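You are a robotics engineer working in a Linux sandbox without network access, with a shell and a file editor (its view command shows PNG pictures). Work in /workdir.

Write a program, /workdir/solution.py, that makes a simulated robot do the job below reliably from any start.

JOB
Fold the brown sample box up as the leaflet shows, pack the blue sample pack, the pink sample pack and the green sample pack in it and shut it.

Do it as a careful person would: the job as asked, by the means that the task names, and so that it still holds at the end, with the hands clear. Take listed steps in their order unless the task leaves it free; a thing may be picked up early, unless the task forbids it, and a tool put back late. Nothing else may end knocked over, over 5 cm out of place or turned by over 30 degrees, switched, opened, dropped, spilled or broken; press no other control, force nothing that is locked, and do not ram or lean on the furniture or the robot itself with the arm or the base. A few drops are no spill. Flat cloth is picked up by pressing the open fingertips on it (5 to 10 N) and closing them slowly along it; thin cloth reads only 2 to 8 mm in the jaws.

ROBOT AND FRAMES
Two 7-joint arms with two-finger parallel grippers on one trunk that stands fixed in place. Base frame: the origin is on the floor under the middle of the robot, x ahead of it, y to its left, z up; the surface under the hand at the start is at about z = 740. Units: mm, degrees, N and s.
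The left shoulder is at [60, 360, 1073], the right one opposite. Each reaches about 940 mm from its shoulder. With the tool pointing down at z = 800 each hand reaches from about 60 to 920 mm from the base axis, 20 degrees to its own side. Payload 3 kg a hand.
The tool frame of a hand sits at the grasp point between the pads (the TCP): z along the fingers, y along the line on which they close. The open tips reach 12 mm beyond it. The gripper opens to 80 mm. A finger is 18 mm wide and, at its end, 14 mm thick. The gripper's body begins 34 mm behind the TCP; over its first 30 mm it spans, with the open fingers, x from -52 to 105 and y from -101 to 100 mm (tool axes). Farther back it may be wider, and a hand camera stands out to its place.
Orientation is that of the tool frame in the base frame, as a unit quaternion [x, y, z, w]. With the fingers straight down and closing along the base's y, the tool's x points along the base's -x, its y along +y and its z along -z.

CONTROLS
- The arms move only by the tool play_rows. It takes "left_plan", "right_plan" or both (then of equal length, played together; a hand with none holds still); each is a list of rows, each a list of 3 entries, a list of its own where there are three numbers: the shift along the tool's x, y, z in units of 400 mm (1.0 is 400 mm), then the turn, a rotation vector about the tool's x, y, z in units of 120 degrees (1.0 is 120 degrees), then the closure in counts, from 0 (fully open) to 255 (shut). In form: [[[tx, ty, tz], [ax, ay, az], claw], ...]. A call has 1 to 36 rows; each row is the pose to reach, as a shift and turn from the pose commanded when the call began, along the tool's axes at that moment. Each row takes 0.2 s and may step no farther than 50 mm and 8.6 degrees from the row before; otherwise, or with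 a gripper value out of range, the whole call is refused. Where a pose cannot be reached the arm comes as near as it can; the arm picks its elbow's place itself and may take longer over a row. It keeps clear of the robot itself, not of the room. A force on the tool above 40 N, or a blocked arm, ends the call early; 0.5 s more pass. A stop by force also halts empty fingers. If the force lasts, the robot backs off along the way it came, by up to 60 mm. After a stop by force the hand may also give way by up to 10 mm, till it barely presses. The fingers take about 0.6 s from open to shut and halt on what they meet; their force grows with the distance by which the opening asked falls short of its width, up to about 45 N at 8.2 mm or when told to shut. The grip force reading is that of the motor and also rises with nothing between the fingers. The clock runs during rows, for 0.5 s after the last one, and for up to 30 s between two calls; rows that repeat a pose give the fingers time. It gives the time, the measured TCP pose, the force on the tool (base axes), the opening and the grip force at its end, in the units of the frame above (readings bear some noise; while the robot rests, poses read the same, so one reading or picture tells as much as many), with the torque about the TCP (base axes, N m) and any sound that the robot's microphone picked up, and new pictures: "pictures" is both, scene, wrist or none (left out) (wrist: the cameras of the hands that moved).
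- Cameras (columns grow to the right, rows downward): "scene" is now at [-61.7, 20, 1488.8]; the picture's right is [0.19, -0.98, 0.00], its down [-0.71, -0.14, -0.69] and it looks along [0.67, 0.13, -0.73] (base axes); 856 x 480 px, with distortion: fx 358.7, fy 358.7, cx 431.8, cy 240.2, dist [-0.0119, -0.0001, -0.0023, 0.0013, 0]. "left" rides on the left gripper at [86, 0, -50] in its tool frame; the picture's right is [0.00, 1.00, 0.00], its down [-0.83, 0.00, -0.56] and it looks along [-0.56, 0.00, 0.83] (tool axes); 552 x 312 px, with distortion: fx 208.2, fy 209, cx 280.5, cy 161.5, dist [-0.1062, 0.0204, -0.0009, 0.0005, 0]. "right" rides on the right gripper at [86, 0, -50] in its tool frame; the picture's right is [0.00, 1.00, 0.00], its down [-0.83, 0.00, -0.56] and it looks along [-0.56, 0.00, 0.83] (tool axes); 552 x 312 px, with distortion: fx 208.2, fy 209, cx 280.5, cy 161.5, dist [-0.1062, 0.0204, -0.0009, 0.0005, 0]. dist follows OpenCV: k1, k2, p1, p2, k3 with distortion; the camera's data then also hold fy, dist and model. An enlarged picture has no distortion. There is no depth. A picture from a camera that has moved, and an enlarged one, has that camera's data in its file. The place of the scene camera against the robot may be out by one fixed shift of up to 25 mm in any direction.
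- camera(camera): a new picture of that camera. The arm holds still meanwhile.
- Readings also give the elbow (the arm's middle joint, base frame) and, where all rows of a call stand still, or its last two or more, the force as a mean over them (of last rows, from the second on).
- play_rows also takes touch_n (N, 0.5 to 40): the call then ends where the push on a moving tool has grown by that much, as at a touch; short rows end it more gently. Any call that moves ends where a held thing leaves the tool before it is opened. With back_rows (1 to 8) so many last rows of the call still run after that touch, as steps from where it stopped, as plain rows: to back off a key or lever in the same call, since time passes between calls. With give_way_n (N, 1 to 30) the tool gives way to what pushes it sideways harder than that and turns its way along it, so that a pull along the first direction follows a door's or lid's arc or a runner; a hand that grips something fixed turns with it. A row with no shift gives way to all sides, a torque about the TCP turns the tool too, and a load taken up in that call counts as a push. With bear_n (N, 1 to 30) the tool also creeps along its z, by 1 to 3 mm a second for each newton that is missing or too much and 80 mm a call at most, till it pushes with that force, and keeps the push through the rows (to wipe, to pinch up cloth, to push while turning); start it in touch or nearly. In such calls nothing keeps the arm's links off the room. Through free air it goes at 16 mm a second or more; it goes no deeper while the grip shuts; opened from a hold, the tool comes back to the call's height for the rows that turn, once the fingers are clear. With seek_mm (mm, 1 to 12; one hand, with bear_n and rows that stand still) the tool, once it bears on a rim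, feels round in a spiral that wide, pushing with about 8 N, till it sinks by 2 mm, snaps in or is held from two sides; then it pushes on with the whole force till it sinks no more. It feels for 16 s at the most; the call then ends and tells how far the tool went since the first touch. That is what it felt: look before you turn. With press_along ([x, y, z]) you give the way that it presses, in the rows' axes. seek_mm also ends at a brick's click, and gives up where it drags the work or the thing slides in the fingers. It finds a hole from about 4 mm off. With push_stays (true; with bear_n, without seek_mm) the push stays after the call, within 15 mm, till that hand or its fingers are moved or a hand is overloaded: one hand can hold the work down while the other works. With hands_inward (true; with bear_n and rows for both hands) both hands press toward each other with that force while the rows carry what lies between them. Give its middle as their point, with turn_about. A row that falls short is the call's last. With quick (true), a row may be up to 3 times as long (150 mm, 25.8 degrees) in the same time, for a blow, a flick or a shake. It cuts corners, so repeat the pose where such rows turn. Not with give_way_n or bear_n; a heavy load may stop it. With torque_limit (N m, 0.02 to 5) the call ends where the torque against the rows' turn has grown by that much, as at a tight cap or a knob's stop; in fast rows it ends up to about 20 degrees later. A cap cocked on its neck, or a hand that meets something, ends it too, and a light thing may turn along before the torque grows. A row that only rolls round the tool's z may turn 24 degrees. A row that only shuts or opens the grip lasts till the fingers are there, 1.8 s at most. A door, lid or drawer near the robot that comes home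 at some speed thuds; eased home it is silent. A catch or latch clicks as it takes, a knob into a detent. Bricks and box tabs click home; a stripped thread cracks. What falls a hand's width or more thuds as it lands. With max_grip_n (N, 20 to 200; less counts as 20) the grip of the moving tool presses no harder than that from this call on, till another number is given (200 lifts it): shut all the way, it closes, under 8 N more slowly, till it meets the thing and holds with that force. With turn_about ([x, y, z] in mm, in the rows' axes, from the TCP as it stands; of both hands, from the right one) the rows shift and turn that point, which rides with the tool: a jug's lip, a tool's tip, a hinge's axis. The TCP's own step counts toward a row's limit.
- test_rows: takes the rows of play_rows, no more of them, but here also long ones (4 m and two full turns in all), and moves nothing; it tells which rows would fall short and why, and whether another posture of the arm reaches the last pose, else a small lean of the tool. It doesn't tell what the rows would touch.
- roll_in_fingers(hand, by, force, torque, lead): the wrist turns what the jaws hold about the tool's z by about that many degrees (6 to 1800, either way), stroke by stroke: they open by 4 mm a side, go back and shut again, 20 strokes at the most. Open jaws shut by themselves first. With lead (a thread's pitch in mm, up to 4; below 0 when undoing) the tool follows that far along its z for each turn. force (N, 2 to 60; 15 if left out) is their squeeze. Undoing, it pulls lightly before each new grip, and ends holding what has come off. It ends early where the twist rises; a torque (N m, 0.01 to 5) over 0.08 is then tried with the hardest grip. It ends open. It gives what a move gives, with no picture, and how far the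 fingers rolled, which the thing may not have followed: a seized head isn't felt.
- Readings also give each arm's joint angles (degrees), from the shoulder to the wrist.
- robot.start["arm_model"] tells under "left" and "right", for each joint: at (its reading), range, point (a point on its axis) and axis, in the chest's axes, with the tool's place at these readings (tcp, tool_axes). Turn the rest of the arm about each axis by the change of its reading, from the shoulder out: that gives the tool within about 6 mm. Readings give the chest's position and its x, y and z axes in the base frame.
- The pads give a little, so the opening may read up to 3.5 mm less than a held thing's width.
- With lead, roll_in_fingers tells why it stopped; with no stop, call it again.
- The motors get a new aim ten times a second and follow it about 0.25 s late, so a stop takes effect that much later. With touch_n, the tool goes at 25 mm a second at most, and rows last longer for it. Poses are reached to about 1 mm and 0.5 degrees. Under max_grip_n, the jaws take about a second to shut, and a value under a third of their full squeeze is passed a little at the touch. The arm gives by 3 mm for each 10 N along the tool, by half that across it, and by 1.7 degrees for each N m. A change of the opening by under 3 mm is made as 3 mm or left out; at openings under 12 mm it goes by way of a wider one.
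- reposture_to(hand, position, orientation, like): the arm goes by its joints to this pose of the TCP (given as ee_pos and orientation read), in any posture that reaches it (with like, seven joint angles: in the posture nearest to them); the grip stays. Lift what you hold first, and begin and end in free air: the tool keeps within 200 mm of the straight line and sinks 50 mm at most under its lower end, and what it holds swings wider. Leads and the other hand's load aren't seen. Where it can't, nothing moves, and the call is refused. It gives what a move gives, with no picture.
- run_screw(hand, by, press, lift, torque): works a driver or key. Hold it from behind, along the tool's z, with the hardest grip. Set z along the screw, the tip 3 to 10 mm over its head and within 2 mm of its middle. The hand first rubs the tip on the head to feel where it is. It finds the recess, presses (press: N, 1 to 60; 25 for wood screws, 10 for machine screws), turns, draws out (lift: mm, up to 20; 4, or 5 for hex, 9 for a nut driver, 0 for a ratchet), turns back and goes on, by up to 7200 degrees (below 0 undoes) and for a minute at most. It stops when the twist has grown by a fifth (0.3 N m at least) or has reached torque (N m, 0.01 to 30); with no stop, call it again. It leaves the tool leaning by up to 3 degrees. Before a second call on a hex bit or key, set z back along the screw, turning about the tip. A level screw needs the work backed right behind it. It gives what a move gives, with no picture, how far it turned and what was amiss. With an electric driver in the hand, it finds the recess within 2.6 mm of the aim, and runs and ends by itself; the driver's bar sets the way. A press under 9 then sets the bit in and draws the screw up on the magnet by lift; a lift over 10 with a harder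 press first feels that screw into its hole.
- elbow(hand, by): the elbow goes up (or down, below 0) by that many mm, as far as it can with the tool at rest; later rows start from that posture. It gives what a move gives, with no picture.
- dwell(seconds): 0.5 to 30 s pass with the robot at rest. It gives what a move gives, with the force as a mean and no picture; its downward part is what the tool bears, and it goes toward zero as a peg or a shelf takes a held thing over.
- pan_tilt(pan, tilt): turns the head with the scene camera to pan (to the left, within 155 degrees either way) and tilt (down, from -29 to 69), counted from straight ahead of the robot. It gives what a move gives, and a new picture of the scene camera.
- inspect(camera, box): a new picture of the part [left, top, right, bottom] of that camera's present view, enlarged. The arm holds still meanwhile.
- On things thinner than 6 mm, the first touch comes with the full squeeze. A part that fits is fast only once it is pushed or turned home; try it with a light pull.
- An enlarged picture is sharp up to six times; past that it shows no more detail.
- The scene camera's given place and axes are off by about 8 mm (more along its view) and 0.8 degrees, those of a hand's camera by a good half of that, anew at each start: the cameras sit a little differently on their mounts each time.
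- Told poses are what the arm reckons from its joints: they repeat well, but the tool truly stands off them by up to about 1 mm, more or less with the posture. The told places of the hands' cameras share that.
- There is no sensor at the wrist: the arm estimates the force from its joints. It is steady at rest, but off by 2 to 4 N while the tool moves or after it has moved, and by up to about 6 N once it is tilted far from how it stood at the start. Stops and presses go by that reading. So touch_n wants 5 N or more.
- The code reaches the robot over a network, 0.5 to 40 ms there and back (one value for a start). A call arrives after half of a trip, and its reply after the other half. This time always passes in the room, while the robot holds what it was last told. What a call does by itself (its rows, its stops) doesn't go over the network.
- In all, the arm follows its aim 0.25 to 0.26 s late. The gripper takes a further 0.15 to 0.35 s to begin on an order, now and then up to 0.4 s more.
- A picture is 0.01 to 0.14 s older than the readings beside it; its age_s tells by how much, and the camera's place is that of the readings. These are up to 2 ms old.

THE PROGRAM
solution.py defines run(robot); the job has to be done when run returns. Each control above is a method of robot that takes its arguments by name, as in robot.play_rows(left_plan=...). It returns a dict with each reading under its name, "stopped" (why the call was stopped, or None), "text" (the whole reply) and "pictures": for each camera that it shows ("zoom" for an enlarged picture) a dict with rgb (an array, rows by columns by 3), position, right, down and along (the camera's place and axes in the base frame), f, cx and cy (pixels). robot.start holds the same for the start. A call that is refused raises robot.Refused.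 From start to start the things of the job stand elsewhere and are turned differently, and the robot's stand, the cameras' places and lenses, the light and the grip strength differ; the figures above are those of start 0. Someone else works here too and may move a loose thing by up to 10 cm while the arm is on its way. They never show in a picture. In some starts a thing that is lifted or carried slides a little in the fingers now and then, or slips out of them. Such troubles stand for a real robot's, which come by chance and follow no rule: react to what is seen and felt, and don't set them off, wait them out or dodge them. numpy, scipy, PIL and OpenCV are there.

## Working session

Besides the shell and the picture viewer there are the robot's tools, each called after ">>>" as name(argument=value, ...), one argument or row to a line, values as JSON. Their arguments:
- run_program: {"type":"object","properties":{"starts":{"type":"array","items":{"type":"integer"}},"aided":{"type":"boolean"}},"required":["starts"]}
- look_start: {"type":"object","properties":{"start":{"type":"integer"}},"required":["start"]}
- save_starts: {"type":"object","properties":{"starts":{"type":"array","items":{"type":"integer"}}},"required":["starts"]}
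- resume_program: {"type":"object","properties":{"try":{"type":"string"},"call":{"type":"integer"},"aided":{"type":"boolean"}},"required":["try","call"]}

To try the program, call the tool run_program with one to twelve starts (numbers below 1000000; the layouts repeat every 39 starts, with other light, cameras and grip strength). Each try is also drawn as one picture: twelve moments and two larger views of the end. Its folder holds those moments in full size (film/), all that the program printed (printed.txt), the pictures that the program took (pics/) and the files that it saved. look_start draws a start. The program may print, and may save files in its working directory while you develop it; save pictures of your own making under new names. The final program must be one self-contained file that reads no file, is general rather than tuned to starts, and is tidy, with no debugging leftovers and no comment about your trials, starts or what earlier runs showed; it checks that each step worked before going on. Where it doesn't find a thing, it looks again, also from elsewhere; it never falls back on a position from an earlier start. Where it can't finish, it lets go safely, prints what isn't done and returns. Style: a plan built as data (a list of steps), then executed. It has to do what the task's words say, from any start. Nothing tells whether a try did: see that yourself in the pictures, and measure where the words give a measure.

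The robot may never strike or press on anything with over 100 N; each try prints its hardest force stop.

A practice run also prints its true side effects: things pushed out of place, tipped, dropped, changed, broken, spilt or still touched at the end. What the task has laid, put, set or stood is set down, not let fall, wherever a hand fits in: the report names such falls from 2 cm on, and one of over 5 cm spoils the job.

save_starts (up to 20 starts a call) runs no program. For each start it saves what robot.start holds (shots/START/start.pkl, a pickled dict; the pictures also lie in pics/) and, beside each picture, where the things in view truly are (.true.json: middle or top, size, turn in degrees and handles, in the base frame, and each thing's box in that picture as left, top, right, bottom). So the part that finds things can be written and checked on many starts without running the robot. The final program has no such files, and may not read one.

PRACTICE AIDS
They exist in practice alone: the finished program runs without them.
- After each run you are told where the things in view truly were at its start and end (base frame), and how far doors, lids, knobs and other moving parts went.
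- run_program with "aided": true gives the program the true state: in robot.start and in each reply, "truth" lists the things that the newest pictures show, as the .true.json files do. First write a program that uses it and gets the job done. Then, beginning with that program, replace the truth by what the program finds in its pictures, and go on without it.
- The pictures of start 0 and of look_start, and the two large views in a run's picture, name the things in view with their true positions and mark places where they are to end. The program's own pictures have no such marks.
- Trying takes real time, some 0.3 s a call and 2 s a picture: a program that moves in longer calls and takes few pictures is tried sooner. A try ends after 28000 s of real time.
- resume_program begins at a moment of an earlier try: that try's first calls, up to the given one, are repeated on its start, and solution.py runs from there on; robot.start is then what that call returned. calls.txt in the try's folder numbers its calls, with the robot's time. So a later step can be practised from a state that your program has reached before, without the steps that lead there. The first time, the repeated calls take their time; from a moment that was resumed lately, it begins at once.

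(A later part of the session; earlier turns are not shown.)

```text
truly, at the start (base frame, mm): brown sample box middle [592.0, -219.0, 741.0], turned -173.0 degrees; blue sample pack middle [627.0, 65.0, 749.0], turned -139.0 degrees; brown sample box inside top [592.0, -221.0, 743.0], turned -173.0 degrees; pink sample pack middle [573.0, 228.0, 749.0], turned -76.0 degrees; green sample pack middle [776.0, 153.0, 749.0], turned 135.0 degrees; brown sample box right back ear middle [491.0, -338.0, 741.0], turned to 0.0 degrees (shut 90.0, open 0.0); brown sample box back wall middle [605.0, -324.0, 741.0], turned to -0.0 degrees (shut 90.0, open 0.0); brown sample box right side middle [477.0, -234.0, 741.0], turned to 0.0 degrees (shut 90.0, open 0.0); brown sample box right lid wing middle [514.0, -440.0, 741.0], turned to 0.0 degrees (shut 90.0, open 0.0); brown sample box lid middle [618.0, -424.0, 741.0], turned to 0.0 degrees (shut 90.0, open 0.0); brown sample box left back ear middle [720.0, -309.0, 741.0], turned to 0.0 degrees (shut 90.0, open 0.0); brown sample box right front ear middle [463.0, -128.0, 741.0], turned to -0.0 degrees (shut 90.0, open 0.0); brown sample box front wall middle [578.0, -114.0, 741.0], turned to -0.0 degrees (shut 90.0, open 0.0); brown sample box left side middle [706.0, -204.0, 741.0], turned to 0.0 degrees (shut 90.0, open 0.0); brown sample box left lid wing middle [723.0, -413.0, 741.0], turned to 0.0 degrees (shut 90.0, open 0.0); brown sample box lid flap middle [631.0, -519.0, 741.0], turned to 0.0 degrees (shut 90.0, open 0.0)
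truly, at the end (base frame, mm): brown sample box middle [579.0, -40.0, 741.0], turned 179.0 degrees; blue sample pack middle [629.0, -41.0, 752.0], turned -92.0 degrees; pink sample pack middle [588.0, -43.0, 752.0], turned -92.0 degrees; green sample pack middle [539.0, -41.0, 752.0], turned 89.0 degrees; brown sample box right back ear middle [513.0, -117.0, 766.0], turned to 89.4 degrees (shut 90.0, open 0.0); brown sample box back wall middle [577.0, -123.0, 766.0], turned to 87.5 degrees (shut 90.0, open 0.0); brown sample box left back ear middle [642.0, -120.0, 766.0], turned to 89.4 degrees (shut 90.0, open 0.0)
truly, parts that move: brown sample box right back ear turns from 90 (shut) to 0 (open) degrees: 0 at the start, -6.8 to 163.3 on the way, 89.4 at the end; brown sample box back wall turns from 90 (shut) to 0 (open) degrees: -0 at the start, -0.4 to 90.5 on the way, 87.5 at the end; brown sample box right side turns from 90 (shut) to 0 (open) degrees: 0 at the start, 0 to 137.8 on the way, 89.6 at the end; brown sample box right lid wing turns from 90 (shut) to 0 (open) degrees: 0 at the start, 0 to 157.2 on the way, 90.3 at the end; brown sample box lid turns from 90 (shut) to 0 (open) degrees: 0 at the start, -1.1 to 94.9 on the way, 94.9 at the end; brown sample box left back ear turns from 90 (shut) to 0 (open) degrees: 0 at the start, -7 to 165.8 on the way, 89.4 at the end; brown sample box right front ear turns from 90 (shut) to 0 (open) degrees: -0 at the start, -6.8 to 137.2 on the way, 89.6 at the end; brown sample box front wall turns from 90 (shut) to 0 (open) degrees: -0 at the start, -0.8 to 90.6 on the way, 89.4 at the end
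fold the far wing up: the fingertip has slipped off the edge

start 47: the program ran to its end; ended at 907 s after 479 calls; force stops 5, the hardest at 40 N; side effects: none; picture: runs/091_start47/film.png
truly, at the start (base frame, mm): brown sample box middle [636.0, -311.0, 741.0], turned -173.0 degrees; blue sample pack middle [631.0, -17.0, 749.0], turned -118.0 degrees; brown sample box inside top [636.0, -313.0, 743.0], turned -173.0 degrees; pink sample pack middle [511.0, 15.0, 749.0], turned -89.0 degrees; green sample pack middle [779.0, 63.0, 749.0], turned 17.0 degrees; brown sample box right side middle [521.0, -325.0, 741.0], turned to 0.0 degrees (shut 90.0, open 0.0); brown sample box right back ear middle [534.0, -429.0, 741.0], turned to 0.0 degrees (shut 90.0, open 0.0); brown sample box back wall middle [649.0, -416.0, 741.0], turned to -0.0 degrees (shut 90.0, open 0.0); brown sample box right front ear middle [508.0, -218.0, 741.0], turned to -0.0 degrees (shut 90.0, open 0.0); brown sample box right lid wing middle [557.0, -532.0, 741.0], turned to 0.0 degrees (shut 90.0, open 0.0); brown sample box front wall middle [623.0, -206.0, 741.0], turned to -0.0 degrees (shut 90.0, open 0.0); brown sample box lid middle [661.0, -516.0, 741.0], turned to 0.0 degrees (shut 90.0, open 0.0); brown sample box wall top middle [620.0, -179.0, 741.0], turned to -0.0 degrees (shut 90.0, open 0.0); brown sample box inner wall middle [616.0, -152.0, 741.0], turned to 0.0 degrees (shut 90.0, open 0.0); brown sample box left side middle [751.0, -297.0, 741.0], turned to 0.0 degrees (shut 90.0, open 0.0); brown sample box left back ear middle [763.0, -401.0, 741.0], turned to 0.0 degrees (shut 90.0, open 0.0)
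truly, at the end (base frame, mm): brown sample box middle [567.0, -50.0, 741.0], turned 180.0 degrees; blue sample pack middle [620.0, -52.0, 752.0], turned -91.0 degrees; brown sample box inside top [567.0, -52.0, 743.0], turned 180.0 degrees; pink sample pack middle [579.0, -52.0, 752.0], turned -91.0 degrees; green sample pack middle [526.0, -51.0, 752.0], turned 91.0 degrees; brown sample box lid flap middle [567.0, -346.0, 768.0], turned to 43.4 degrees (shut 90.0, open 0.0); brown sample box right lid wing middle [480.0, -258.0, 769.0], turned to 90.7 degrees (shut 90.0, open 0.0); brown sample box lid middle [567.0, -256.0, 750.0], turned to -3.1 degrees (shut 90.0, open 0.0); brown sample box left lid wing middle [653.0, -259.0, 769.0], turned to 92.3 degrees (shut 90.0, open 0.0); brown sample box back wall middle [567.0, -156.0, 744.0], turned to 5.9 degrees (shut 90.0, open 0.0); brown sample box right back ear middle [502.0, -130.0, 766.0], turned to 87.5 degrees (shut 90.0, open 0.0); brown sample box left back ear middle [632.0, -130.0, 766.0], turned to 86.6 degrees (shut 90.0, open 0.0)
truly, parts that move: brown sample box right side turns from 90 (shut) to 0 (open) degrees: 0 at the start, 0 to 137.1 on the way, 88.8 at the end; brown sample box right back ear turns from 90 (shut) to 0 (open) degrees: 0 at the start, -5.4 to 167.9 on the way, 87.5 at the end; brown sample box back wall turns from 90 (shut) to 0 (open) degrees: -0 at the start, -0.6 to 36.1 on the way, 5.9 at the end; brown sample box right front ear turns from 90 (shut) to 0 (open) degrees: -0 at the start, -5.4 to 137.2 on the way, 89.6 at the end; brown sample box right lid wing turns from 90 (shut) to 0 (open) degrees: 0 at the start, 0 to 157.1 on the way, 90.7 at the end; brown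 sample box front wall turns from 90 (shut) to 0 (open) degrees: -0 at the start, -0.5 to 90.7 on the way, 89.4 at the end; brown sample box lid turns from 90 (shut) to 0 (open) degrees: 0 at the start, -3.7 to 11.3 on the way, -3.1 at the end; brown sample box wall top turns from 90 (shut) to 0 (open) degrees: -0 at the start, -0.4 to 87.7 on the way, 82.5 at the end
shut the lid: the box has been moved
shut the lid: stopped in row 18 (right hand): the force on the tool passed its limit at 40 N (the readings are from after the stop); the commanded pose is now the measured one
shut the lid: stopped in row 18 (right hand): the force on the tool passed its limit at 40 N (the readings are from after the stop); the commanded pose is now the measured one
shut the lid: stopped in row 18 (right hand): the force on the tool passed its limit at 40 N (the readings are from after the stop); the commanded pose is now the measured one
shut the lid: stopped in row 18 (right hand): the force on the tool passed its limit at 40 N (the readings are from after the stop); the commanded pose is now the measured one
shut the lid: stopped in row 18 (right hand): the force on the tool passed its limit at 40 N (the readings are from after the stop); the commanded pose is now the measured one
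Not done: shut the lid

start 49: the program ran to its end; ended at 728 s after 363 calls; force stops 0; side effects: none; picture: runs/091_start49/film.png
truly, at the start (base frame, mm): brown sample box middle [577.0, 4.0, 741.0], turned -179.0 degrees; blue sample pack middle [639.0, 332.0, 749.0], turned -175.0 degrees; brown sample box inside top [577.0, 2.0, 743.0], turned -179.0 degrees; pink sample pack middle [569.0, 249.0, 749.0], turned -6.0 degrees; green sample pack middle [843.0, 336.0, 749.0], turned 37.0 degrees; brown sample box left back ear middle [694.0, -100.0, 741.0], turned to 0.0 degrees (shut 90.0, open 0.0); brown sample box back wall middle [579.0, -102.0, 741.0], turned to -0.0 degrees (shut 90.0, open 0.0); brown sample box left lid wing middle [686.0, -204.0, 741.0], turned to 0.0 degrees (shut 90.0, open 0.0); brown sample box lid middle [580.0, -202.0, 741.0], turned to 0.0 degrees (shut 90.0, open 0.0); brown sample box left side middle [693.0, 6.0, 741.0], turned to 0.0 degrees (shut 90.0, open 0.0); brown sample box inner wall middle [575.0, 164.0, 741.0], turned to 0.0 degrees (shut 90.0, open 0.0); brown sample box lid flap middle [582.0, -298.0, 741.0], turned to 0.0 degrees (shut 90.0, open 0.0); brown sample box right back ear middle [463.0, -103.0, 741.0], turned to 0.0 degrees (shut 90.0, open 0.0); brown sample box right lid wing middle [475.0, -207.0, 741.0], turned to 0.0 degrees (shut 90.0, open 0.0); brown sample box wall top middle [576.0, 137.0, 741.0], turned to -0.0 degrees (shut 90.0, open 0.0); leaflet middle [941.0, -34.0, 873.0], turned -92.0 degrees
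truly, at the end (base frame, mm): brown sample box middle [580.0, -40.0, 741.0], turned 179.0 degrees; blue sample pack middle [630.0, -42.0, 752.0], turned -91.0 degrees; pink sample pack middle [589.0, -44.0, 752.0], turned 89.0 degrees; green sample pack middle [538.0, -39.0, 752.0], turned 89.0 degrees; brown sample box back wall middle [579.0, -123.0, 766.0], turned to 87.6 degrees (shut 90.0, open 0.0); brown sample box left back ear middle [643.0, -120.0, 766.0], turned to 89.4 degrees (shut 90.0, open 0.0)
truly, parts that move: brown sample box left back ear turns from 90 (shut) to 0 (open) degrees: 0 at the start, -7.3 to 166.7 on the way, 89.4 at the end; brown sample box back wall turns from 90 (shut) to 0 (open) degrees: -0 at the start, -0.6 to 90.5 on the way, 87.6 at the end; brown sample box left lid wing turns from 90 (shut) to 0 (open) degrees: 0 at the start, 0 to 158.1 on the way, 91.2 at the end; brown sample box lid turns from 90 (shut) to 0 (open) degrees: 0 at the start, -1.1 to 94.9 on the way, 94.9 at the end; brown sample box left side turns from 90 (shut) to 0 (open) degrees: 0 at the start, 0 to 138.1 on the way, 89.6 at the end; brown sample box inner wall turns from 90 (shut) to 0 (open) degrees: 0 at the start, 0 to 109.9 on the way, 96.9 at the end; brown sample box lid flap turns from 90 (shut) to 0 (open) degrees: 0 at the start, 0 to 104.9 on the way, 84.8 at the end; brown sample box right back ear turns from 90 (shut) to 0 (open) degrees: 0 at the start, -6.7 to 165 on the way, 89.7 at the end

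start 51: the program ran to its end; ended at 692 s after 368 calls; force stops 1, the hardest at 40 N; side effects: none; picture: runs/091_start51/film.png
truly, at the start (base frame, mm): brown sample box middle [650.0, -188.0, 741.0], turned -160.0 degrees; blue sample pack middle [573.0, 111.0, 749.0], turned 28.0 degrees; brown sample box inside top [651.0, -190.0, 743.0], turned -160.0 degrees; pink sample pack middle [867.0, 14.0, 749.0], turned -115.0 degrees; green sample pack middle [760.0, 50.0, 749.0], turned -77.0 degrees; brown sample box right side middle [541.0, -228.0, 741.0], turned to 0.0 degrees (shut 90.0, open 0.0); brown sample box right back ear middle [578.0, -327.0, 741.0], turned to 0.0 degrees (shut 90.0, open 0.0); brown sample box right front ear middle [504.0, -127.0, 741.0], turned to -0.0 degrees (shut 90.0, open 0.0); brown sample box back wall middle [687.0, -287.0, 741.0], turned to -0.0 degrees (shut 90.0, open 0.0); brown sample box right lid wing middle [624.0, -421.0, 741.0], turned to 0.0 degrees (shut 90.0, open 0.0); brown sample box front wall middle [613.0, -89.0, 741.0], turned to -0.0 degrees (shut 90.0, open 0.0); brown sample box inner wall middle [594.0, -38.0, 741.0], turned to 0.0 degrees (shut 90.0, open 0.0); brown sample box wall top middle [604.0, -63.0, 741.0], turned to -0.0 degrees (shut 90.0, open 0.0); brown sample box left front ear middle [721.0, -47.0, 741.0], turned to -0.0 degrees (shut 90.0, open 0.0); brown sample box lid middle [722.0, -381.0, 741.0], turned to 0.0 degrees (shut 90.0, open 0.0); brown sample box left side middle [758.0, -148.0, 741.0], turned to 0.0 degrees (shut 90.0, open 0.0)
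truly, at the end (base frame, mm): brown sample box middle [601.0, -40.0, 741.0], turned -180.0 degrees; blue sample pack middle [640.0, -42.0, 752.0], turned 90.0 degrees; brown sample box inside top [601.0, -42.0, 743.0], turned -180.0 degrees; pink sample pack middle [867.0, 14.0, 749.0], turned -115.0 degrees; green sample pack middle [771.0, 131.0, 749.0], turned -90.0 degrees; brown sample box lid flap middle [601.0, -296.0, 865.0], turned to 54.0 degrees (shut 90.0, open 0.0); brown sample box right lid wing middle [515.0, -222.0, 824.0], turned to 92.5 degrees (shut 90.0, open 0.0); brown sample box lid middle [601.0, -228.0, 806.0], turned to -1.1 degrees (shut 90.0, open 0.0); brown sample box left lid wing middle [688.0, -221.0, 824.0], turned to 90.7 degrees (shut 90.0, open 0.0); brown sample box right back ear middle [536.0, -119.0, 766.0], turned to 88.0 degrees (shut 90.0, open 0.0); brown sample box back wall middle [601.0, -142.0, 754.0], turned to 31.9 degrees (shut 90.0, open 0.0)
truly, parts that move: brown sample box right side turns from 90 (shut) to 0 (open) degrees: 0 at the start, 0 to 137.4 on the way, 88.9 at the end; brown sample box right back ear turns from 90 (shut) to 0 (open) degrees: 0 at the start, -5.9 to 162.9 on the way, 88 at the end; brown sample box right front ear turns from 90 (shut) to 0 (open) degrees: -0 at the start, -5.9 to 136.9 on the way, 89.6 at the end; brown sample box back wall turns from 90 (shut) to 0 (open) degrees: -0 at the start, -0.5 to 35.9 on the way, 31.9 at the end; brown sample box right lid wing turns from 90 (shut) to 0 (open) degrees: 0 at the start, -1 to 159.7 on the way, 92.5 at the end; brown sample box front wall turns from 90 (shut) to 0 (open) degrees: -0 at the start, -0.5 to 90.8 on the way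, 89.4 at the end; brown sample box inner wall turns from 90 (shut) to 0 (open) degrees: 0 at the start, -0.1 to 110.5 on the way, 95.9 at the end; brown sample box wall top turns from 90 (shut) to 0 (open) degrees: -0 at the start, -0.4 to 87.9 on the way, 83.2 at the end
fold the near side up: stopped in row 2 (left hand): the force on the tool passed its limit at 40 N (the readings are from after the stop); the commanded pose is now the measured one
pack the pink pack: the pink pack is hemmed in
pack the pink pack: the pink pack is hemmed in
pack the pink pack: the pink pack is hemmed in
pack the pink pack: the pink pack is hemmed in
pack the pink pack: the pink pack is hemmed in
pack the pink pack: the pink pack is hemmed in
pack the pink pack: the pink pack is hemmed in
pack the pink pack: the pink pack is hemmed in
Not done: pack the pink pack; make room for the green pack; pack the green pack; leave room for the wings; shut the lid

start 54: the program ran to its end; ended at 775 s after 405 calls; force stops 0; side effects: none; picture: runs/091_start54/film.png
truly, at the start (base frame, mm): brown sample box middle [516.0, -193.0, 741.0], turned 171.0 degrees; blue sample pack middle [345.0, 145.0, 749.0], turned 38.0 degrees; brown sample box inside top [516.0, -194.0, 743.0], turned 171.0 degrees; pink sample pack middle [436.0, 33.0, 749.0], turned -13.0 degrees; green sample pack middle [485.0, 132.0, 749.0], turned 93.0 degrees; brown sample box back wall middle [500.0, -297.0, 741.0], turned to -0.0 degrees (shut 90.0, open 0.0); brown sample box right side middle [402.0, -174.0, 741.0], turned to 0.0 degrees (shut 90.0, open 0.0); brown sample box right back ear middle [386.0, -278.0, 741.0], turned to 0.0 degrees (shut 90.0, open 0.0); brown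 sample box front wall middle [533.0, -88.0, 741.0], turned to -0.0 degrees (shut 90.0, open 0.0); brown sample box left side middle [631.0, -211.0, 741.0], turned to 0.0 degrees (shut 90.0, open 0.0); brown sample box left back ear middle [614.0, -315.0, 741.0], turned to 0.0 degrees (shut 90.0, open 0.0); brown sample box lid middle [484.0, -396.0, 741.0], turned to 0.0 degrees (shut 90.0, open 0.0); brown sample box right front ear middle [419.0, -68.0, 741.0], turned to -0.0 degrees (shut 90.0, open 0.0); brown sample box right lid wing middle [379.0, -383.0, 741.0], turned to 0.0 degrees (shut 90.0, open 0.0); brown sample box wall top middle [538.0, -61.0, 741.0], turned to -0.0 degrees (shut 90.0, open 0.0); brown sample box inner wall middle [542.0, -35.0, 741.0], turned to 0.0 degrees (shut 90.0, open 0.0)
truly, at the end (base frame, mm): brown sample box middle [446.0, -38.0, 741.0], turned 177.0 degrees; blue sample pack middle [495.0, -40.0, 752.0], turned 87.0 degrees; pink sample pack middle [455.0, -41.0, 752.0], turned -93.0 degrees; green sample pack middle [407.0, -37.0, 752.0], turned 88.0 degrees; brown sample box back wall middle [442.0, -120.0, 766.0], turned to 87.6 degrees (shut 90.0, open 0.0); brown sample box left back ear middle [507.0, -119.0, 766.0], turned to 89.6 degrees (shut 90.0, open 0.0); brown sample box right back ear middle [377.0, -113.0, 766.0], turned to 89.6 degrees (shut 90.0, open 0.0)
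truly, parts that move: brown sample box back wall turns from 90 (shut) to 0 (open) degrees: -0 at the start, -1.2 to 90.5 on the way, 87.6 at the end; brown sample box right side turns from 90 (shut) to 0 (open) degrees: 0 at the start, 0 to 137.1 on the way, 89.6 at the end; brown sample box right back ear turns from 90 (shut) to 0 (open) degrees: 0 at the start, -5.3 to 161.3 on the way, 89.6 at the end; brown sample box front wall turns from 90 (shut) to 0 (open) degrees: -0 at the start, -0.1 to 90.5 on the way, 89.4 at the end; brown sample box left side turns from 90 (shut) to 0 (open) degrees: 0 at the start, 0 to 138 on the way, 89.6 at the end; brown sample box left back ear turns from 90 (shut) to 0 (open) degrees: 0 at the start, -7.1 to 167.8 on the way, 89.6 at the end; brown sample box lid turns from 90 (shut) to 0 (open) degrees: 0 at the start, -1 to 94.9 on the way, 94.9 at the end; brown sample box right front ear turns from 90 (shut) to 0 (open) degrees: -0 at the start, -5.3 to 137.7 on the way, 89.6 at the end
roll the inner wall over: right hand out of reach, approached as far as the arm can: row 6 (row 6: joint 5, 6 at its end (1 is at the shoulder); short by 33.0 mm and 2.0 degrees)

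start 59: the program ran to its end; ended at 946 s after 511 calls; force stops 1, the hardest at 40 N; side effects: none; picture: runs/091_start59/film.png
truly, at the start (base frame, mm): brown sample box middle [722.0, -265.0, 741.0], turned 15.0 degrees; blue sample pack middle [628.0, 158.0, 749.0], turned -91.0 degrees; brown sample box inside top [721.0, -263.0, 743.0], turned 15.0 degrees; pink sample pack middle [749.0, 128.0, 749.0], turned -83.0 degrees; green sample pack middle [847.0, 184.0, 749.0], turned 140.0 degrees; brown sample box left side middle [610.0, -295.0, 741.0], turned to 0.0 degrees (shut 90.0, open 0.0); brown sample box left front ear middle [639.0, -399.0, 741.0], turned to -0.0 degrees (shut 90.0, open 0.0); brown sample box left back ear middle [583.0, -193.0, 741.0], turned to 0.0 degrees (shut 90.0, open 0.0); brown sample box front wall middle [750.0, -367.0, 741.0], turned to -0.0 degrees (shut 90.0, open 0.0); brown sample box wall top middle [757.0, -393.0, 741.0], turned to -0.0 degrees (shut 90.0, open 0.0); brown sample box lid flap middle [643.0, 27.0, 741.0], turned to 0.0 degrees (shut 90.0, open 0.0); brown sample box back wall middle [694.0, -163.0, 741.0], turned to -0.0 degrees (shut 90.0, open 0.0); brown sample box inner wall middle [764.0, -419.0, 741.0], turned to 0.0 degrees (shut 90.0, open 0.0); brown sample box left lid wing middle [565.0, -90.0, 741.0], turned to 0.0 degrees (shut 90.0, open 0.0); brown sample box right lid wing middle [769.0, -35.0, 741.0], turned to 0.0 degrees (shut 90.0, open 0.0); brown sample box lid middle [668.0, -66.0, 741.0], turned to 0.0 degrees (shut 90.0, open 0.0)
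truly, at the end (base frame, mm): brown sample box middle [648.0, -39.0, 741.0], turned 180.0 degrees; blue sample pack middle [699.0, -40.0, 752.0], turned -91.0 degrees; pink sample pack middle [658.0, -41.0, 752.0], turned -91.0 degrees; green sample pack middle [607.0, -39.0, 752.0], turned 89.0 degrees; brown sample box right back ear middle [584.0, -117.0, 766.0], turned to 89.5 degrees (shut 90.0, open 0.0); brown sample box back wall middle [648.0, -121.0, 766.0], turned to 88.5 degrees (shut 90.0, open 0.0)
truly, parts that move: brown sample box left side turns from 90 (shut) to 0 (open) degrees: 0 at the start, 0 to 136.9 on the way, 89.6 at the end; brown sample box left front ear turns from 90 (shut) to 0 (open) degrees: -0 at the start, -5 to 137.4 on the way, 89.6 at the end; brown sample box left back ear turns from 90 (shut) to 0 (open) degrees: 0 at the start, -5 to 163.4 on the way, 90.9 at the end; brown sample box front wall turns from 90 (shut) to 0 (open) degrees: -0 at the start, -1 to 91 on the way, 89.5 at the end; brown sample box wall top turns from 90 (shut) to 0 (open) degrees: -0 at the start, -0.4 to 85.8 on the way, 78.2 at the end; brown sample box lid flap turns from 90 (shut) to 0 (open) degrees: 0 at the start, 0 to 106.6 on the way, 85.9 at the end; brown sample box back wall turns from 90 (shut) to 0 (open) degrees: -0 at the start, -1.4 to 90.5 on the way, 88.5 at the end; brown sample box inner wall turns from 90 (shut) to 0 (open) degrees: 0 at the start, 0 to 119.9 on the way, 100.8 at the end
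fold the back ears in: stopped in row 5 (left hand): the force on the tool passed its limit at 40 N (the readings are from after the stop); the commanded pose is now the measured one
```

```bash
cd /workdir && ./S 091 | cut -c1-190
```

```text
== 091_start40 edge 534 left 400 station 614 -40 box(727,-223,174)   b(148,-403,9,69) p(15,-413,9,73) g(-81,-475,9,-74) err(-2.1,-0.6,-0.0)
   204 t390 fold the near wing up TROUBLE left hand out of reach, approached as far as the arm can: row 2 (row 2: the arm would meet the other a
   228 t448 fold the far wing up TROUBLE the fingertip has slipped off the edge
   247 t489 fold the far wing up #2 <- box(610,-56,178,t31) NBE90 FBE85 FW89 WT85 IW94 NW91 BW31 err(-3.7,-0.8,0.7)
   247 t489 fold the far wing up #2 <- box(610,- TROUBLE the fingertip has slipped off the edge
   266 t528 fold the far wing up #3 <- box(613,-56,177,t31) NBE90 FBE85 FW89 WT85 IW94 NW91 BW31 err(-4.2,-1.1,0.8)
   266 t528 fold the far wing up #3 <- box(613,- TROUBLE the fingertip has slipped off the edge
   285 t567 fold the far wing up #4 <- box(614,-55,177,t31) NBE90 FBE85 FW89 WT85 IW94 NW91 BW31 err(-4.2,-1.4,0.4)
   285 t567 fold the far wing up #4 <- box(614,- TROUBLE the fingertip has slipped off the edge
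   304 t606 fold the far wing up #5 <- box(616,-55,176,t30) NBE90 FBE85 FW89 WT85 IW94 NW91 BW31 err(-4.5,-0.3,0.6)
   last: 448 t872 shut the lid  box(644,-36,180) FW90 WT82 IW98 NW90 FW91 F85 BW88 L95  b(-49,3,12,-89) p(-9,8,12,-89) g(42,3,12,-90) err(-2.4,-0.8,0.1) F-5 L-5 end 467
== 091_start41 edge 442 left 500 station 522 -40 box(622,-61,176)   b(142,-338,9,55) p(-9,-325,9,-12) g(-144,-208,9,-29) err(1.4,-0.9,-0.6)
   127 t247 roll the inner wall over TROUBLE stopped in row 5 (left hand): the force on the tool passed its limit at 51 N (the readings are from af
   143 t277 roll the inner wall over #2 <- box(526,-65,178) NS79 FS80 NFE80 FFE79 NBE79 FBE79 FW48 WT40 err(1.1,0.2,0.3) FW-11
   166 t324 NEED# put the blank back <- box(526,-106,177) NS79 FS73 NFE80 FFE63 NBE78 FBE79 FW23 WT48 err(1.9,-1.8,0.1) FS+6 FFE+15
   176 t342 roll the inner wall over #3 <- box(522,-40,180) NS78 FS73 NFE80 FFE63 NBE78 FBE79 FW23 WT48 err(1.5,-0.5,-0.5) FS+6 FFE+15
   176 t342 roll the inner wall over #3 <- box(5 TROUBLE stopped in row 3 (left hand): the force on the tool passed its limit at 44 N (the readings are from af
   192 t372 roll the inner wall over #4 <- box(526,-41,179) NS79 FS80 NFE80 FFE79 NBE78 FBE79 FW23 WT58 err(1.1,0.0,0.1) FW+4
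   192 t372 roll the inner wall over #4 <- box(5 FAILED box(527,-40,179) NS79 FS78 NFE80 FFE79 NBE78 FBE79 FW16 WT93 IW16  err(1.5,-1.2,0.3) FW+8
   last: 192 t372 roll the inner wall over #4 <-   box(522,-40,180) NS78 FS73 NFE80 FFE63 NBE78 FBE79 FW23 WT48  err(1.5,-0.5,-0.5) FS+6 FFE+15 end 216
== 091_start42 edge 390 left 352 station 570 -40 box(628,-247,162)   b(245,-283,9,-17) p(108,-406,9,71) g(17,-326,9,33) err(-0.6,-1.4,-0.6)
   43 t65 clear the packs off the work place #2 <- box(628,-247,162)  err(-0.6,-1.4,-0.6)  b(322,-367,9,-72) p(108,-406,9,71) g(17,-326,9,33)
   61 t89 clear the packs off the work place #3 <- box(628,-247,162)  err(-0.6,-1.4,-0.6)  b(322,-367,9,-72) p(99,-454,9,-71) g(17,-326,9,33)
   last: 385 t732 shut the lid  box(572,-45,178) FW90 WT82 IW97 NW90 FW91 F85 BW88 L94  b(-49,4,12,-90) p(-9,6,12,-90) g(42,4,12,-90) err(0.5,-2.0,-0.0) L-5 end 404
== 091_start43 edge 438 left 500 station 570 -40 box(626,-77,152)   b(192,-172,9,-79) p(-0,-257,9,-68) g(47,-429,9,85) err(-1.1,-0.9,-0.1)
   44 t66 clear the packs off the work place #2 <- box(626,-77,152)  err(-1.1,-0.9,-0.1)  b(235,-233,9,-62) p(-0,-257,9,-68) g(47,-429,9,85)
   89 t143 fold the far side up TROUBLE the fingertip has slipped off the edge
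   105 t172 fold the far side up #2 <- box(570,-37,179) NS78 err(-1.1,-0.9,0.1)
   last: 381 t728 shut the lid  box(571,-45,178) FW90 WT82 IW97 NW90 FW91 F85 BW88 L95  b(-52,3,12,-90) p(-12,5,12,-90) g(41,3,12,89) err(0.0,-2.0,-0.5) L-5 end 401
== 091_start44 edge 438 left 500 station 570 -40 box(666,-47,197)   b(60,-281,9,22) p(-90,-368,9,-33) g(-210,-338,9,-74) err(0.6,-2.1,0.3)
   72 t121 fold the far side up TROUBLE the fingertip has slipped off the edge
   88 t150 fold the far side up #2 <- box(569,-38,180) NS78 err(0.2,-2.4,-0.6)
   236 t473 fold the far wing up TROUBLE the fingertip has slipped off the edge
   256 t514 fold the far wing up #2 <- box(573,-55,177,t31) NBE87 FBE87 FW89 WT86 IW94 NW90 BW31 err(-0.7,-1.4,0.3)
   256 t514 fold the far wing up #2 <- box(573,- TROUBLE the fingertip has slipped off the edge
   276 t553 fold the far wing up #3 <- box(575,-55,176,t31) NBE87 FBE87 FW89 WT86 IW94 NW90 BW31 err(-1.1,-1.4,0.6)
   last: 410 t795 shut the lid  box(571,-39,180) FW89 WT83 IW96 NW89 FW92 F85 BW88 L94  b(-50,6,12,89) p(-9,7,12,89) g(41,4,12,89) err(1.1,-3.2,-0.8) end 428
== 091_start45 edge 386 left 300 station 531 -45 box(572,-347,216)   b(-147,-237,9,51) p(-408,-193,9,-39) g(-220,-155,9,-48) err(-1.0,0.5,0.1)
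   42 t63 clear the packs off the work place #2 <- box(572,-347,216)  err(-1.0,0.5,0.1)  b(-413,-297,9,54) p(-408,-193,9,-39) g(-220,-155,9,-48)
   105 t180 fold the front ears in TROUBLE stopped in row 1 (right hand): the force on the tool passed its limit at 40 N (the readings are from a
   119 t200 fold the front ears in #2 <- box(528,-46,180) NS79 FS79 err(-2.8,0.9,0.1)
   249 t477 fold the far wing up TROUBLE the fingertip has slipped off the edge
   268 t514 fold the far wing up #2 <- box(523,-57,178,t31) NBE83 FBE85 FW89 WT86 IW93 NW91 BW31 err(-2.9,1.4,0.3)
   403 t762 shut the lid TROUBLE the box has been moved
   413 t777 NEED# put the tray back <- box(528,-7,177) NBE83 FBE85 FW89 WT84 IW95 NW91 FW92 F54 BW10 L-3 err(-0.1,-0.6,-2.0) F+4 BW+5
   423 t796 shut the lid #2 <- box(532,-47,180) NBE83 FBE85 FW89 WT84 IW95 NW91 FW92 F54 BW11 L-3 err(-1.6,-0.2,-1.4) F+4 BW+5
   423 t796 shut the lid #2 <- box(532,-47,180)  TROUBLE stopped in row 17 (right hand): the force on the tool passed its limit at 40 N (the readings are from 
   432 t812 shut the lid #3 <- box(532,-49,180) NBE83 FBE85 FW89 WT84 IW95 NW91 FW92 F44 BW9 L-3 err(-1.6,0.6,-0.9) F+4
   432 t812 shut the lid #3 <- box(532,-49,180)  TROUBLE stopped in row 18 (right hand): the force on the tool passed its limit at 40 N (the readings are from 
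   441 t830 shut the lid #4 <- box(532,-53,180) NBE83 FBE85 FW89 WT84 IW95 NW91 FW92 F43 BW8 L-3 err(-1.6,-0.1,-0.7) F+4
   441 t830 shut the lid #4 <- box(532,-53,180)  TROUBLE stopped in row 18 (right hand): the force on the tool passed its limit at 40 N (the readings are from 
   450 t849 shut the lid #5 <- box(532,-55,180) NBE83 FBE85 FW89 WT84 IW95 NW91 FW92 F42 BW7 L-3 err(-1.6,0.0,-1.0) F+5
   450 t849 shut the lid #5 <- box(532,-55,180)  TROUBLE stopped in row 18 (right hand): the force on the tool passed its limit at 41 N (the readings are from 
   459 t867 shut the lid #6 <- box(532,-57,180) NBE83 FBE85 FW89 WT84 IW95 NW91 FW92 F42 BW7 L-3 err(-2.0,0.2,-1.0) F+6
   459 t867 shut the lid #6 <- box(532,-57,180)  TROUBLE stopped in row 18 (right hand): the force on the tool passed its limit at 40 N (the readings are from 
   459 t867 shut the lid #6 <- box(532,-57,180)  FAILED box(532,-58,180) NS89 FS89 NFE90 FFE90 NBE83 FBE85 FW89 WT84 IW95 NW91 FW92 F42 BW6 L-3  b(-55,3,12,-90) p(-12,2,12,87) g(43,4,12,89) 
   last: 459 t867 shut the lid #6 <- box(532,-57,  box(532,-47,180) NBE83 FBE85 FW89 WT84 IW95 NW91 FW92 F54 BW11 L-3  err(-1.6,-0.2,-1.4) F+4 BW+5 end 468
== 091_start46 edge 438 left 352 station 570 -40 box(592,-219,187)   b(-69,-278,9,34) p(-36,-446,9,-83) g(-228,-347,9,-52) err(0.5,-0.2,0.4)
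   223 t453 fold the far wing up TROUBLE the fingertip has slipped off the edge
   243 t493 fold the far wing up #2 <- box(577,-52,179,t31) NBE86 FBE87 FW89 WT85 IW94 NW91 BW31 err(-1.3,0.7,0.8)
   last: 368 t719 shut the lid  box(579,-40,179) FW89 WT83 IW96 NW90 FW91 F85 BW88 L95  b(-50,0,12,89) p(-9,3,12,89) g(40,2,12,-90) err(1.5,0.0,-0.3) F-10 end 387
== 091_start47 edge 390 left 352 station 567 -40 box(636,-311,187)   b(-31,-292,9,55) p(84,-339,9,84) g(-188,-354,9,10) err(0.1,-0.2,0.1)
   43 t63 clear the packs off the work place #2 <- box(636,-311,187)  err(0.1,-0.2,0.1)  b(-31,-292,9,55) p(137,-535,9,83) g(-188,-354,9,10)
   61 t88 clear the packs off the work place #3 <- box(636,-311,187)  err(0.1,-0.2,0.1)  b(-158,-474,9,83) p(137,-535,9,83) g(-188,-354,9,10)
   91 t130 NEED# bring the blank within reach <- box(636,-311,187)  err(0.1,-0.2,0.1)
   413 t778 shut the lid TROUBLE the box has been moved
   423 t794 NEED# put the tray back <- box(569,0,178) NBE88 FBE87 FW89 WT83 IW96 NW91 FW92 F53 BW10 L-3 err(1.5,-2.1,-1.9) F+5 BW+5
   433 t815 shut the lid #2 <- box(567,-42,180) NBE88 FBE87 FW89 WT82 IW97 NW91 FW92 F53 BW10 L-3 err(0.5,-1.1,-0.7) F+5
   433 t815 shut the lid #2 <- box(567,-42,180)  TROUBLE stopped in row 18 (right hand): the force on the tool passed its limit at 40 N (the readings are from 
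   443 t832 shut the lid #3 <- box(567,-43,180) NBE88 FBE87 FW89 WT82 IW97 NW91 FW92 F46 BW7 L-3 err(0.5,-1.0,-0.5)
   443 t832 shut the lid #3 <- box(567,-43,180)  TROUBLE stopped in row 18 (right hand): the force on the tool passed its limit at 40 N (the readings are from 
   452 t850 shut the lid #4 <- box(567,-44,180) NBE88 FBE87 FW89 WT82 IW97 NW91 FW92 F45 BW7 L-3 err(0.9,-0.8,-0.8) F+5
   452 t850 shut the lid #4 <- box(567,-44,180)  TROUBLE stopped in row 18 (right hand): the force on the tool passed its limit at 40 N (the readings are from 
   461 t869 shut the lid #5 <- box(567,-47,180) NBE88 FBE87 FW89 WT82 IW97 NW91 FW92 F44 BW7 L-3 err(0.8,-0.6,-0.8) F+5
   461 t869 shut the lid #5 <- box(567,-47,180)  TROUBLE stopped in row 18 (right hand): the force on the tool passed its limit at 40 N (the readings are from 
   470 t887 shut the lid #6 <- box(567,-50,180) NBE88 FBE87 FW89 WT82 IW97 NW91 FW92 F43 BW6 L-3 err(0.8,-0.5,-0.8) F+5
   470 t887 shut the lid #6 <- box(567,-50,180)  TROUBLE stopped in row 18 (right hand): the force on the tool passed its limit at 40 N (the readings are from 
   470 t887 shut the lid #6 <- box(567,-50,180)  FAILED box(567,-50,180) NS89 FS89 NFE90 FFE90 NBE88 FBE87 FW89 WT82 IW97 NW91 FW92 F43 BW6 L-3  b(-53,2,12,89) p(-12,2,12,89) g(41,1,12,-89) 
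   last: 470 t887 shut the lid #6 <- box(567,-50,  box(567,-42,180) FBE87 FW89 WT82 IW97 NW91 FW92 F53 BW10 L-3  err(0.5,-1.1,-0.7) F+5 end 479
== 091_start49 edge 442 left 500 station 570 -40 box(577,4,181)   b(-68,-327,9,4) p(4,-245,9,-7) g(-272,-327,9,36) err(1.4,0.0,-0.2)
   last: 343 t688 shut the lid  box(580,-40,179) FW90 WT82 IW97 NW91 FW91 F85 BW88 L95  b(-50,1,12,-90) p(-9,4,12,-90) g(42,-0,12,-90) err(0.9,0.0,0.2) F-10 end 363
== 091_start51 edge 486 left 352 station 570 -40 box(650,-188,200)   b(-30,-307,9,8) p(-273,-116,9,45) g(-185,-186,9,83) err(2.1,0.0,0.1)
   42 t63 clear the packs off the work place #2 <- box(650,-188,200)  err(1.8,0.0,0.1)  b(-77,-427,9,69) p(-273,-116,9,45) g(-185,-186,9,83)
   60 t88 fold the near side up TROUBLE stopped in row 2 (left hand): the force on the tool passed its limit at 40 N (the readings are from af
   77 t114 fold the near side up #2 <- box(653,-186,201)  err(1.6,-0.2,-0.6)
   336 t670 pack the pink pack TROUBLE the pink pack is hemmed in
   340 t673 pack the pink pack #2 <- box(601,-40,180) NBE88 FBE88 FW89 WT83 IW96 NW92 FW91 F54 BW32 err(2.1,-0.8,-0.4)  b(-39,2,12,-90) p(-266,-54,9,65) g(-170,-171,9,-90)
   340 t673 pack the pink pack #2 <- box(601,-40 TROUBLE the pink pack is hemmed in
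   344 t676 pack the pink pack #3 <- box(601,-40,180) NBE88 FBE88 FW89 WT83 IW96 NW92 FW91 F54 BW32 err(2.1,-0.8,-0.4)  b(-39,2,12,-90) p(-266,-54,9,65) g(-170,-171,9,-90)
   344 t676 pack the pink pack #3 <- box(601,-40 TROUBLE the pink pack is hemmed in
   348 t678 pack the pink pack #4 <- box(601,-40,180) NBE88 FBE88 FW89 WT83 IW96 NW92 FW91 F54 BW32 err(2.1,-0.8,-0.4)  b(-39,2,12,-90) p(-266,-54,9,65) g(-170,-171,9,-90)
   348 t678 pack the pink pack #4 <- box(601,-40 TROUBLE the pink pack is hemmed in
   352 t681 pack the pink pack #5 <- box(601,-40,180) NBE88 FBE88 FW89 WT83 IW96 NW92 FW91 F54 BW32 err(2.1,-0.8,-0.4)  b(-39,2,12,-90) p(-266,-54,9,65) g(-170,-171,9,-90)
   352 t681 pack the pink pack #5 <- box(601,-40 TROUBLE the pink pack is hemmed in
   356 t683 pack the pink pack #6 <- box(601,-40,180) NBE88 FBE88 FW89 WT83 IW96 NW92 FW91 F54 BW32 err(2.1,-0.8,-0.4)  b(-39,2,12,-90) p(-266,-54,9,65) g(-170,-171,9,-90)
   356 t683 pack the pink pack #6 <- box(601,-40 TROUBLE the pink pack is hemmed in
   360 t686 pack the pink pack #7 <- box(601,-40,180) NBE88 FBE88 FW89 WT83 IW96 NW92 FW91 F54 BW32 err(2.1,-0.8,-0.4)  b(-39,2,12,-90) p(-266,-54,9,65) g(-170,-171,9,-90)
   360 t686 pack the pink pack #7 <- box(601,-40 TROUBLE the pink pack is hemmed in
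   364 t688 pack the pink pack #8 <- box(601,-40,180) NBE88 FBE88 FW89 WT83 IW96 NW92 FW91 F54 BW32 err(2.1,-0.8,-0.4)  b(-39,2,12,-90) p(-266,-54,9,65) g(-170,-171,9,-90)
   364 t688 pack the pink pack #8 <- box(601,-40 TROUBLE the pink pack is hemmed in
   364 t688 pack the pink pack #8 <- box(601,-40 FAILED box(601,-40,180) NS89 FS89 NFE90 FFE90 NBE88 FBE88 FW89 WT83 IW96 NW92 FW91 F54 BW32  b(-39,2,12,-90) p(-266,-54,9,65) g(-170,-171,9,-
   last: 364 t688 pack the pink pack #8 <- box(60  box(601,-40,180) FW89 WT83 IW96 NW92 FW91 F54 BW32  b(-39,2,12,-90) p(-266,-54,9,65) g(-170,-171,9,-90) err(2.4,-0.8,-0.4) end 368
== 091_start54 edge 246 left 404 station 435 -40 box(516,-193,171)   b(222,-307,9,47) p(114,-211,9,-4) g(81,-316,9,-78) err(2.0,1.8,-0.4)
   44 t68 clear the packs off the work place #2 <- box(516,-193,171)  err(2.0,2.1,-0.4)  b(186,-407,9,-80) p(114,-211,9,-4) g(81,-316,9,-78)
   62 t91 clear the packs off the work place #3 <- box(516,-193,171)  err(2.0,1.8,-0.4)  b(186,-407,9,-80) p(114,-211,9,-4) g(65,-415,9,-80)
   last: 387 t736 shut the lid  box(446,-38,177) FW89 WT84 IW95 NW91 FW92 F85 BW88 L95  b(-49,-1,12,-90) p(-9,3,12,-90) g(39,1,12,-89) err(2.9,2.0,-0.3) F-10 end 405
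== 091_start59 edge 534 left 348 station 614 -40 box(722,-265,15)   b(19,433,9,74) p(128,373,9,82) g(237,401,9,-55) err(0.2,1.0,0.2)
   47 t66 clear the packs off the work place #2 <- box(722,-265,15)  err(0.2,1.0,0.2)  b(36,513,9,75) p(128,373,9,82) g(237,401,9,-55)
   65 t89 NEED# bring the blank within reach <- box(722,-265,15)  err(0.2,1.0,0.2)
   75 t108 NEED# bring the blank within reach #2 <- box(717,-209,15)  err(0.6,0.2,-0.2)
   104 t166 NEED# clear the packs off the work place <- box(714,-151,15) FS79 err(0.0,1.5,-0.2)  b(14,401,9,75) p(121,334,9,75) g(215,289,9,-55)
   179 t309 fold the back ears in TROUBLE stopped in row 5 (left hand): the force on the tool passed its limit at 40 N (the readings are from af
   197 t339 fold the back ears in #2 <- box(626,-27,175) NS79 FS66 NFE79 FFE79 FBE69 err(0.4,0.4,0.2) FS+12 FBE-6
   248 t437 roll the inner wall over #2 <- box(629,-27,175) NS80 FS79 NFE80 FFE79 NBE79 FBE69 FW51 WT39 IW65 err(-0.5,0.4,-0.0) FBE-5
   345 t657 NEED# set the tray down <- box(635,-43,173,t31) NBE87 FBE83 FW89 WT84 IW96 NW92 FW92 BW31 err(-0.2,-0.2,0.3)
   357 t678 NEED# put the blank back <- box(636,-33,173) NBE87 FBE83 FW90 WT81 IW98 NW92 FW92 BW32 err(1.6,-0.9,-0.9)
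   last: 491 t904 shut the lid  box(648,-39,180) FBE91 FW90 WT78 IW101 NW92 FW91 F86 BW88 L94  b(-51,1,12,89) p(-10,2,12,89) g(41,0,12,89) err(1.2,0.8,-0.6) FBE-6 F-19 end 511
```

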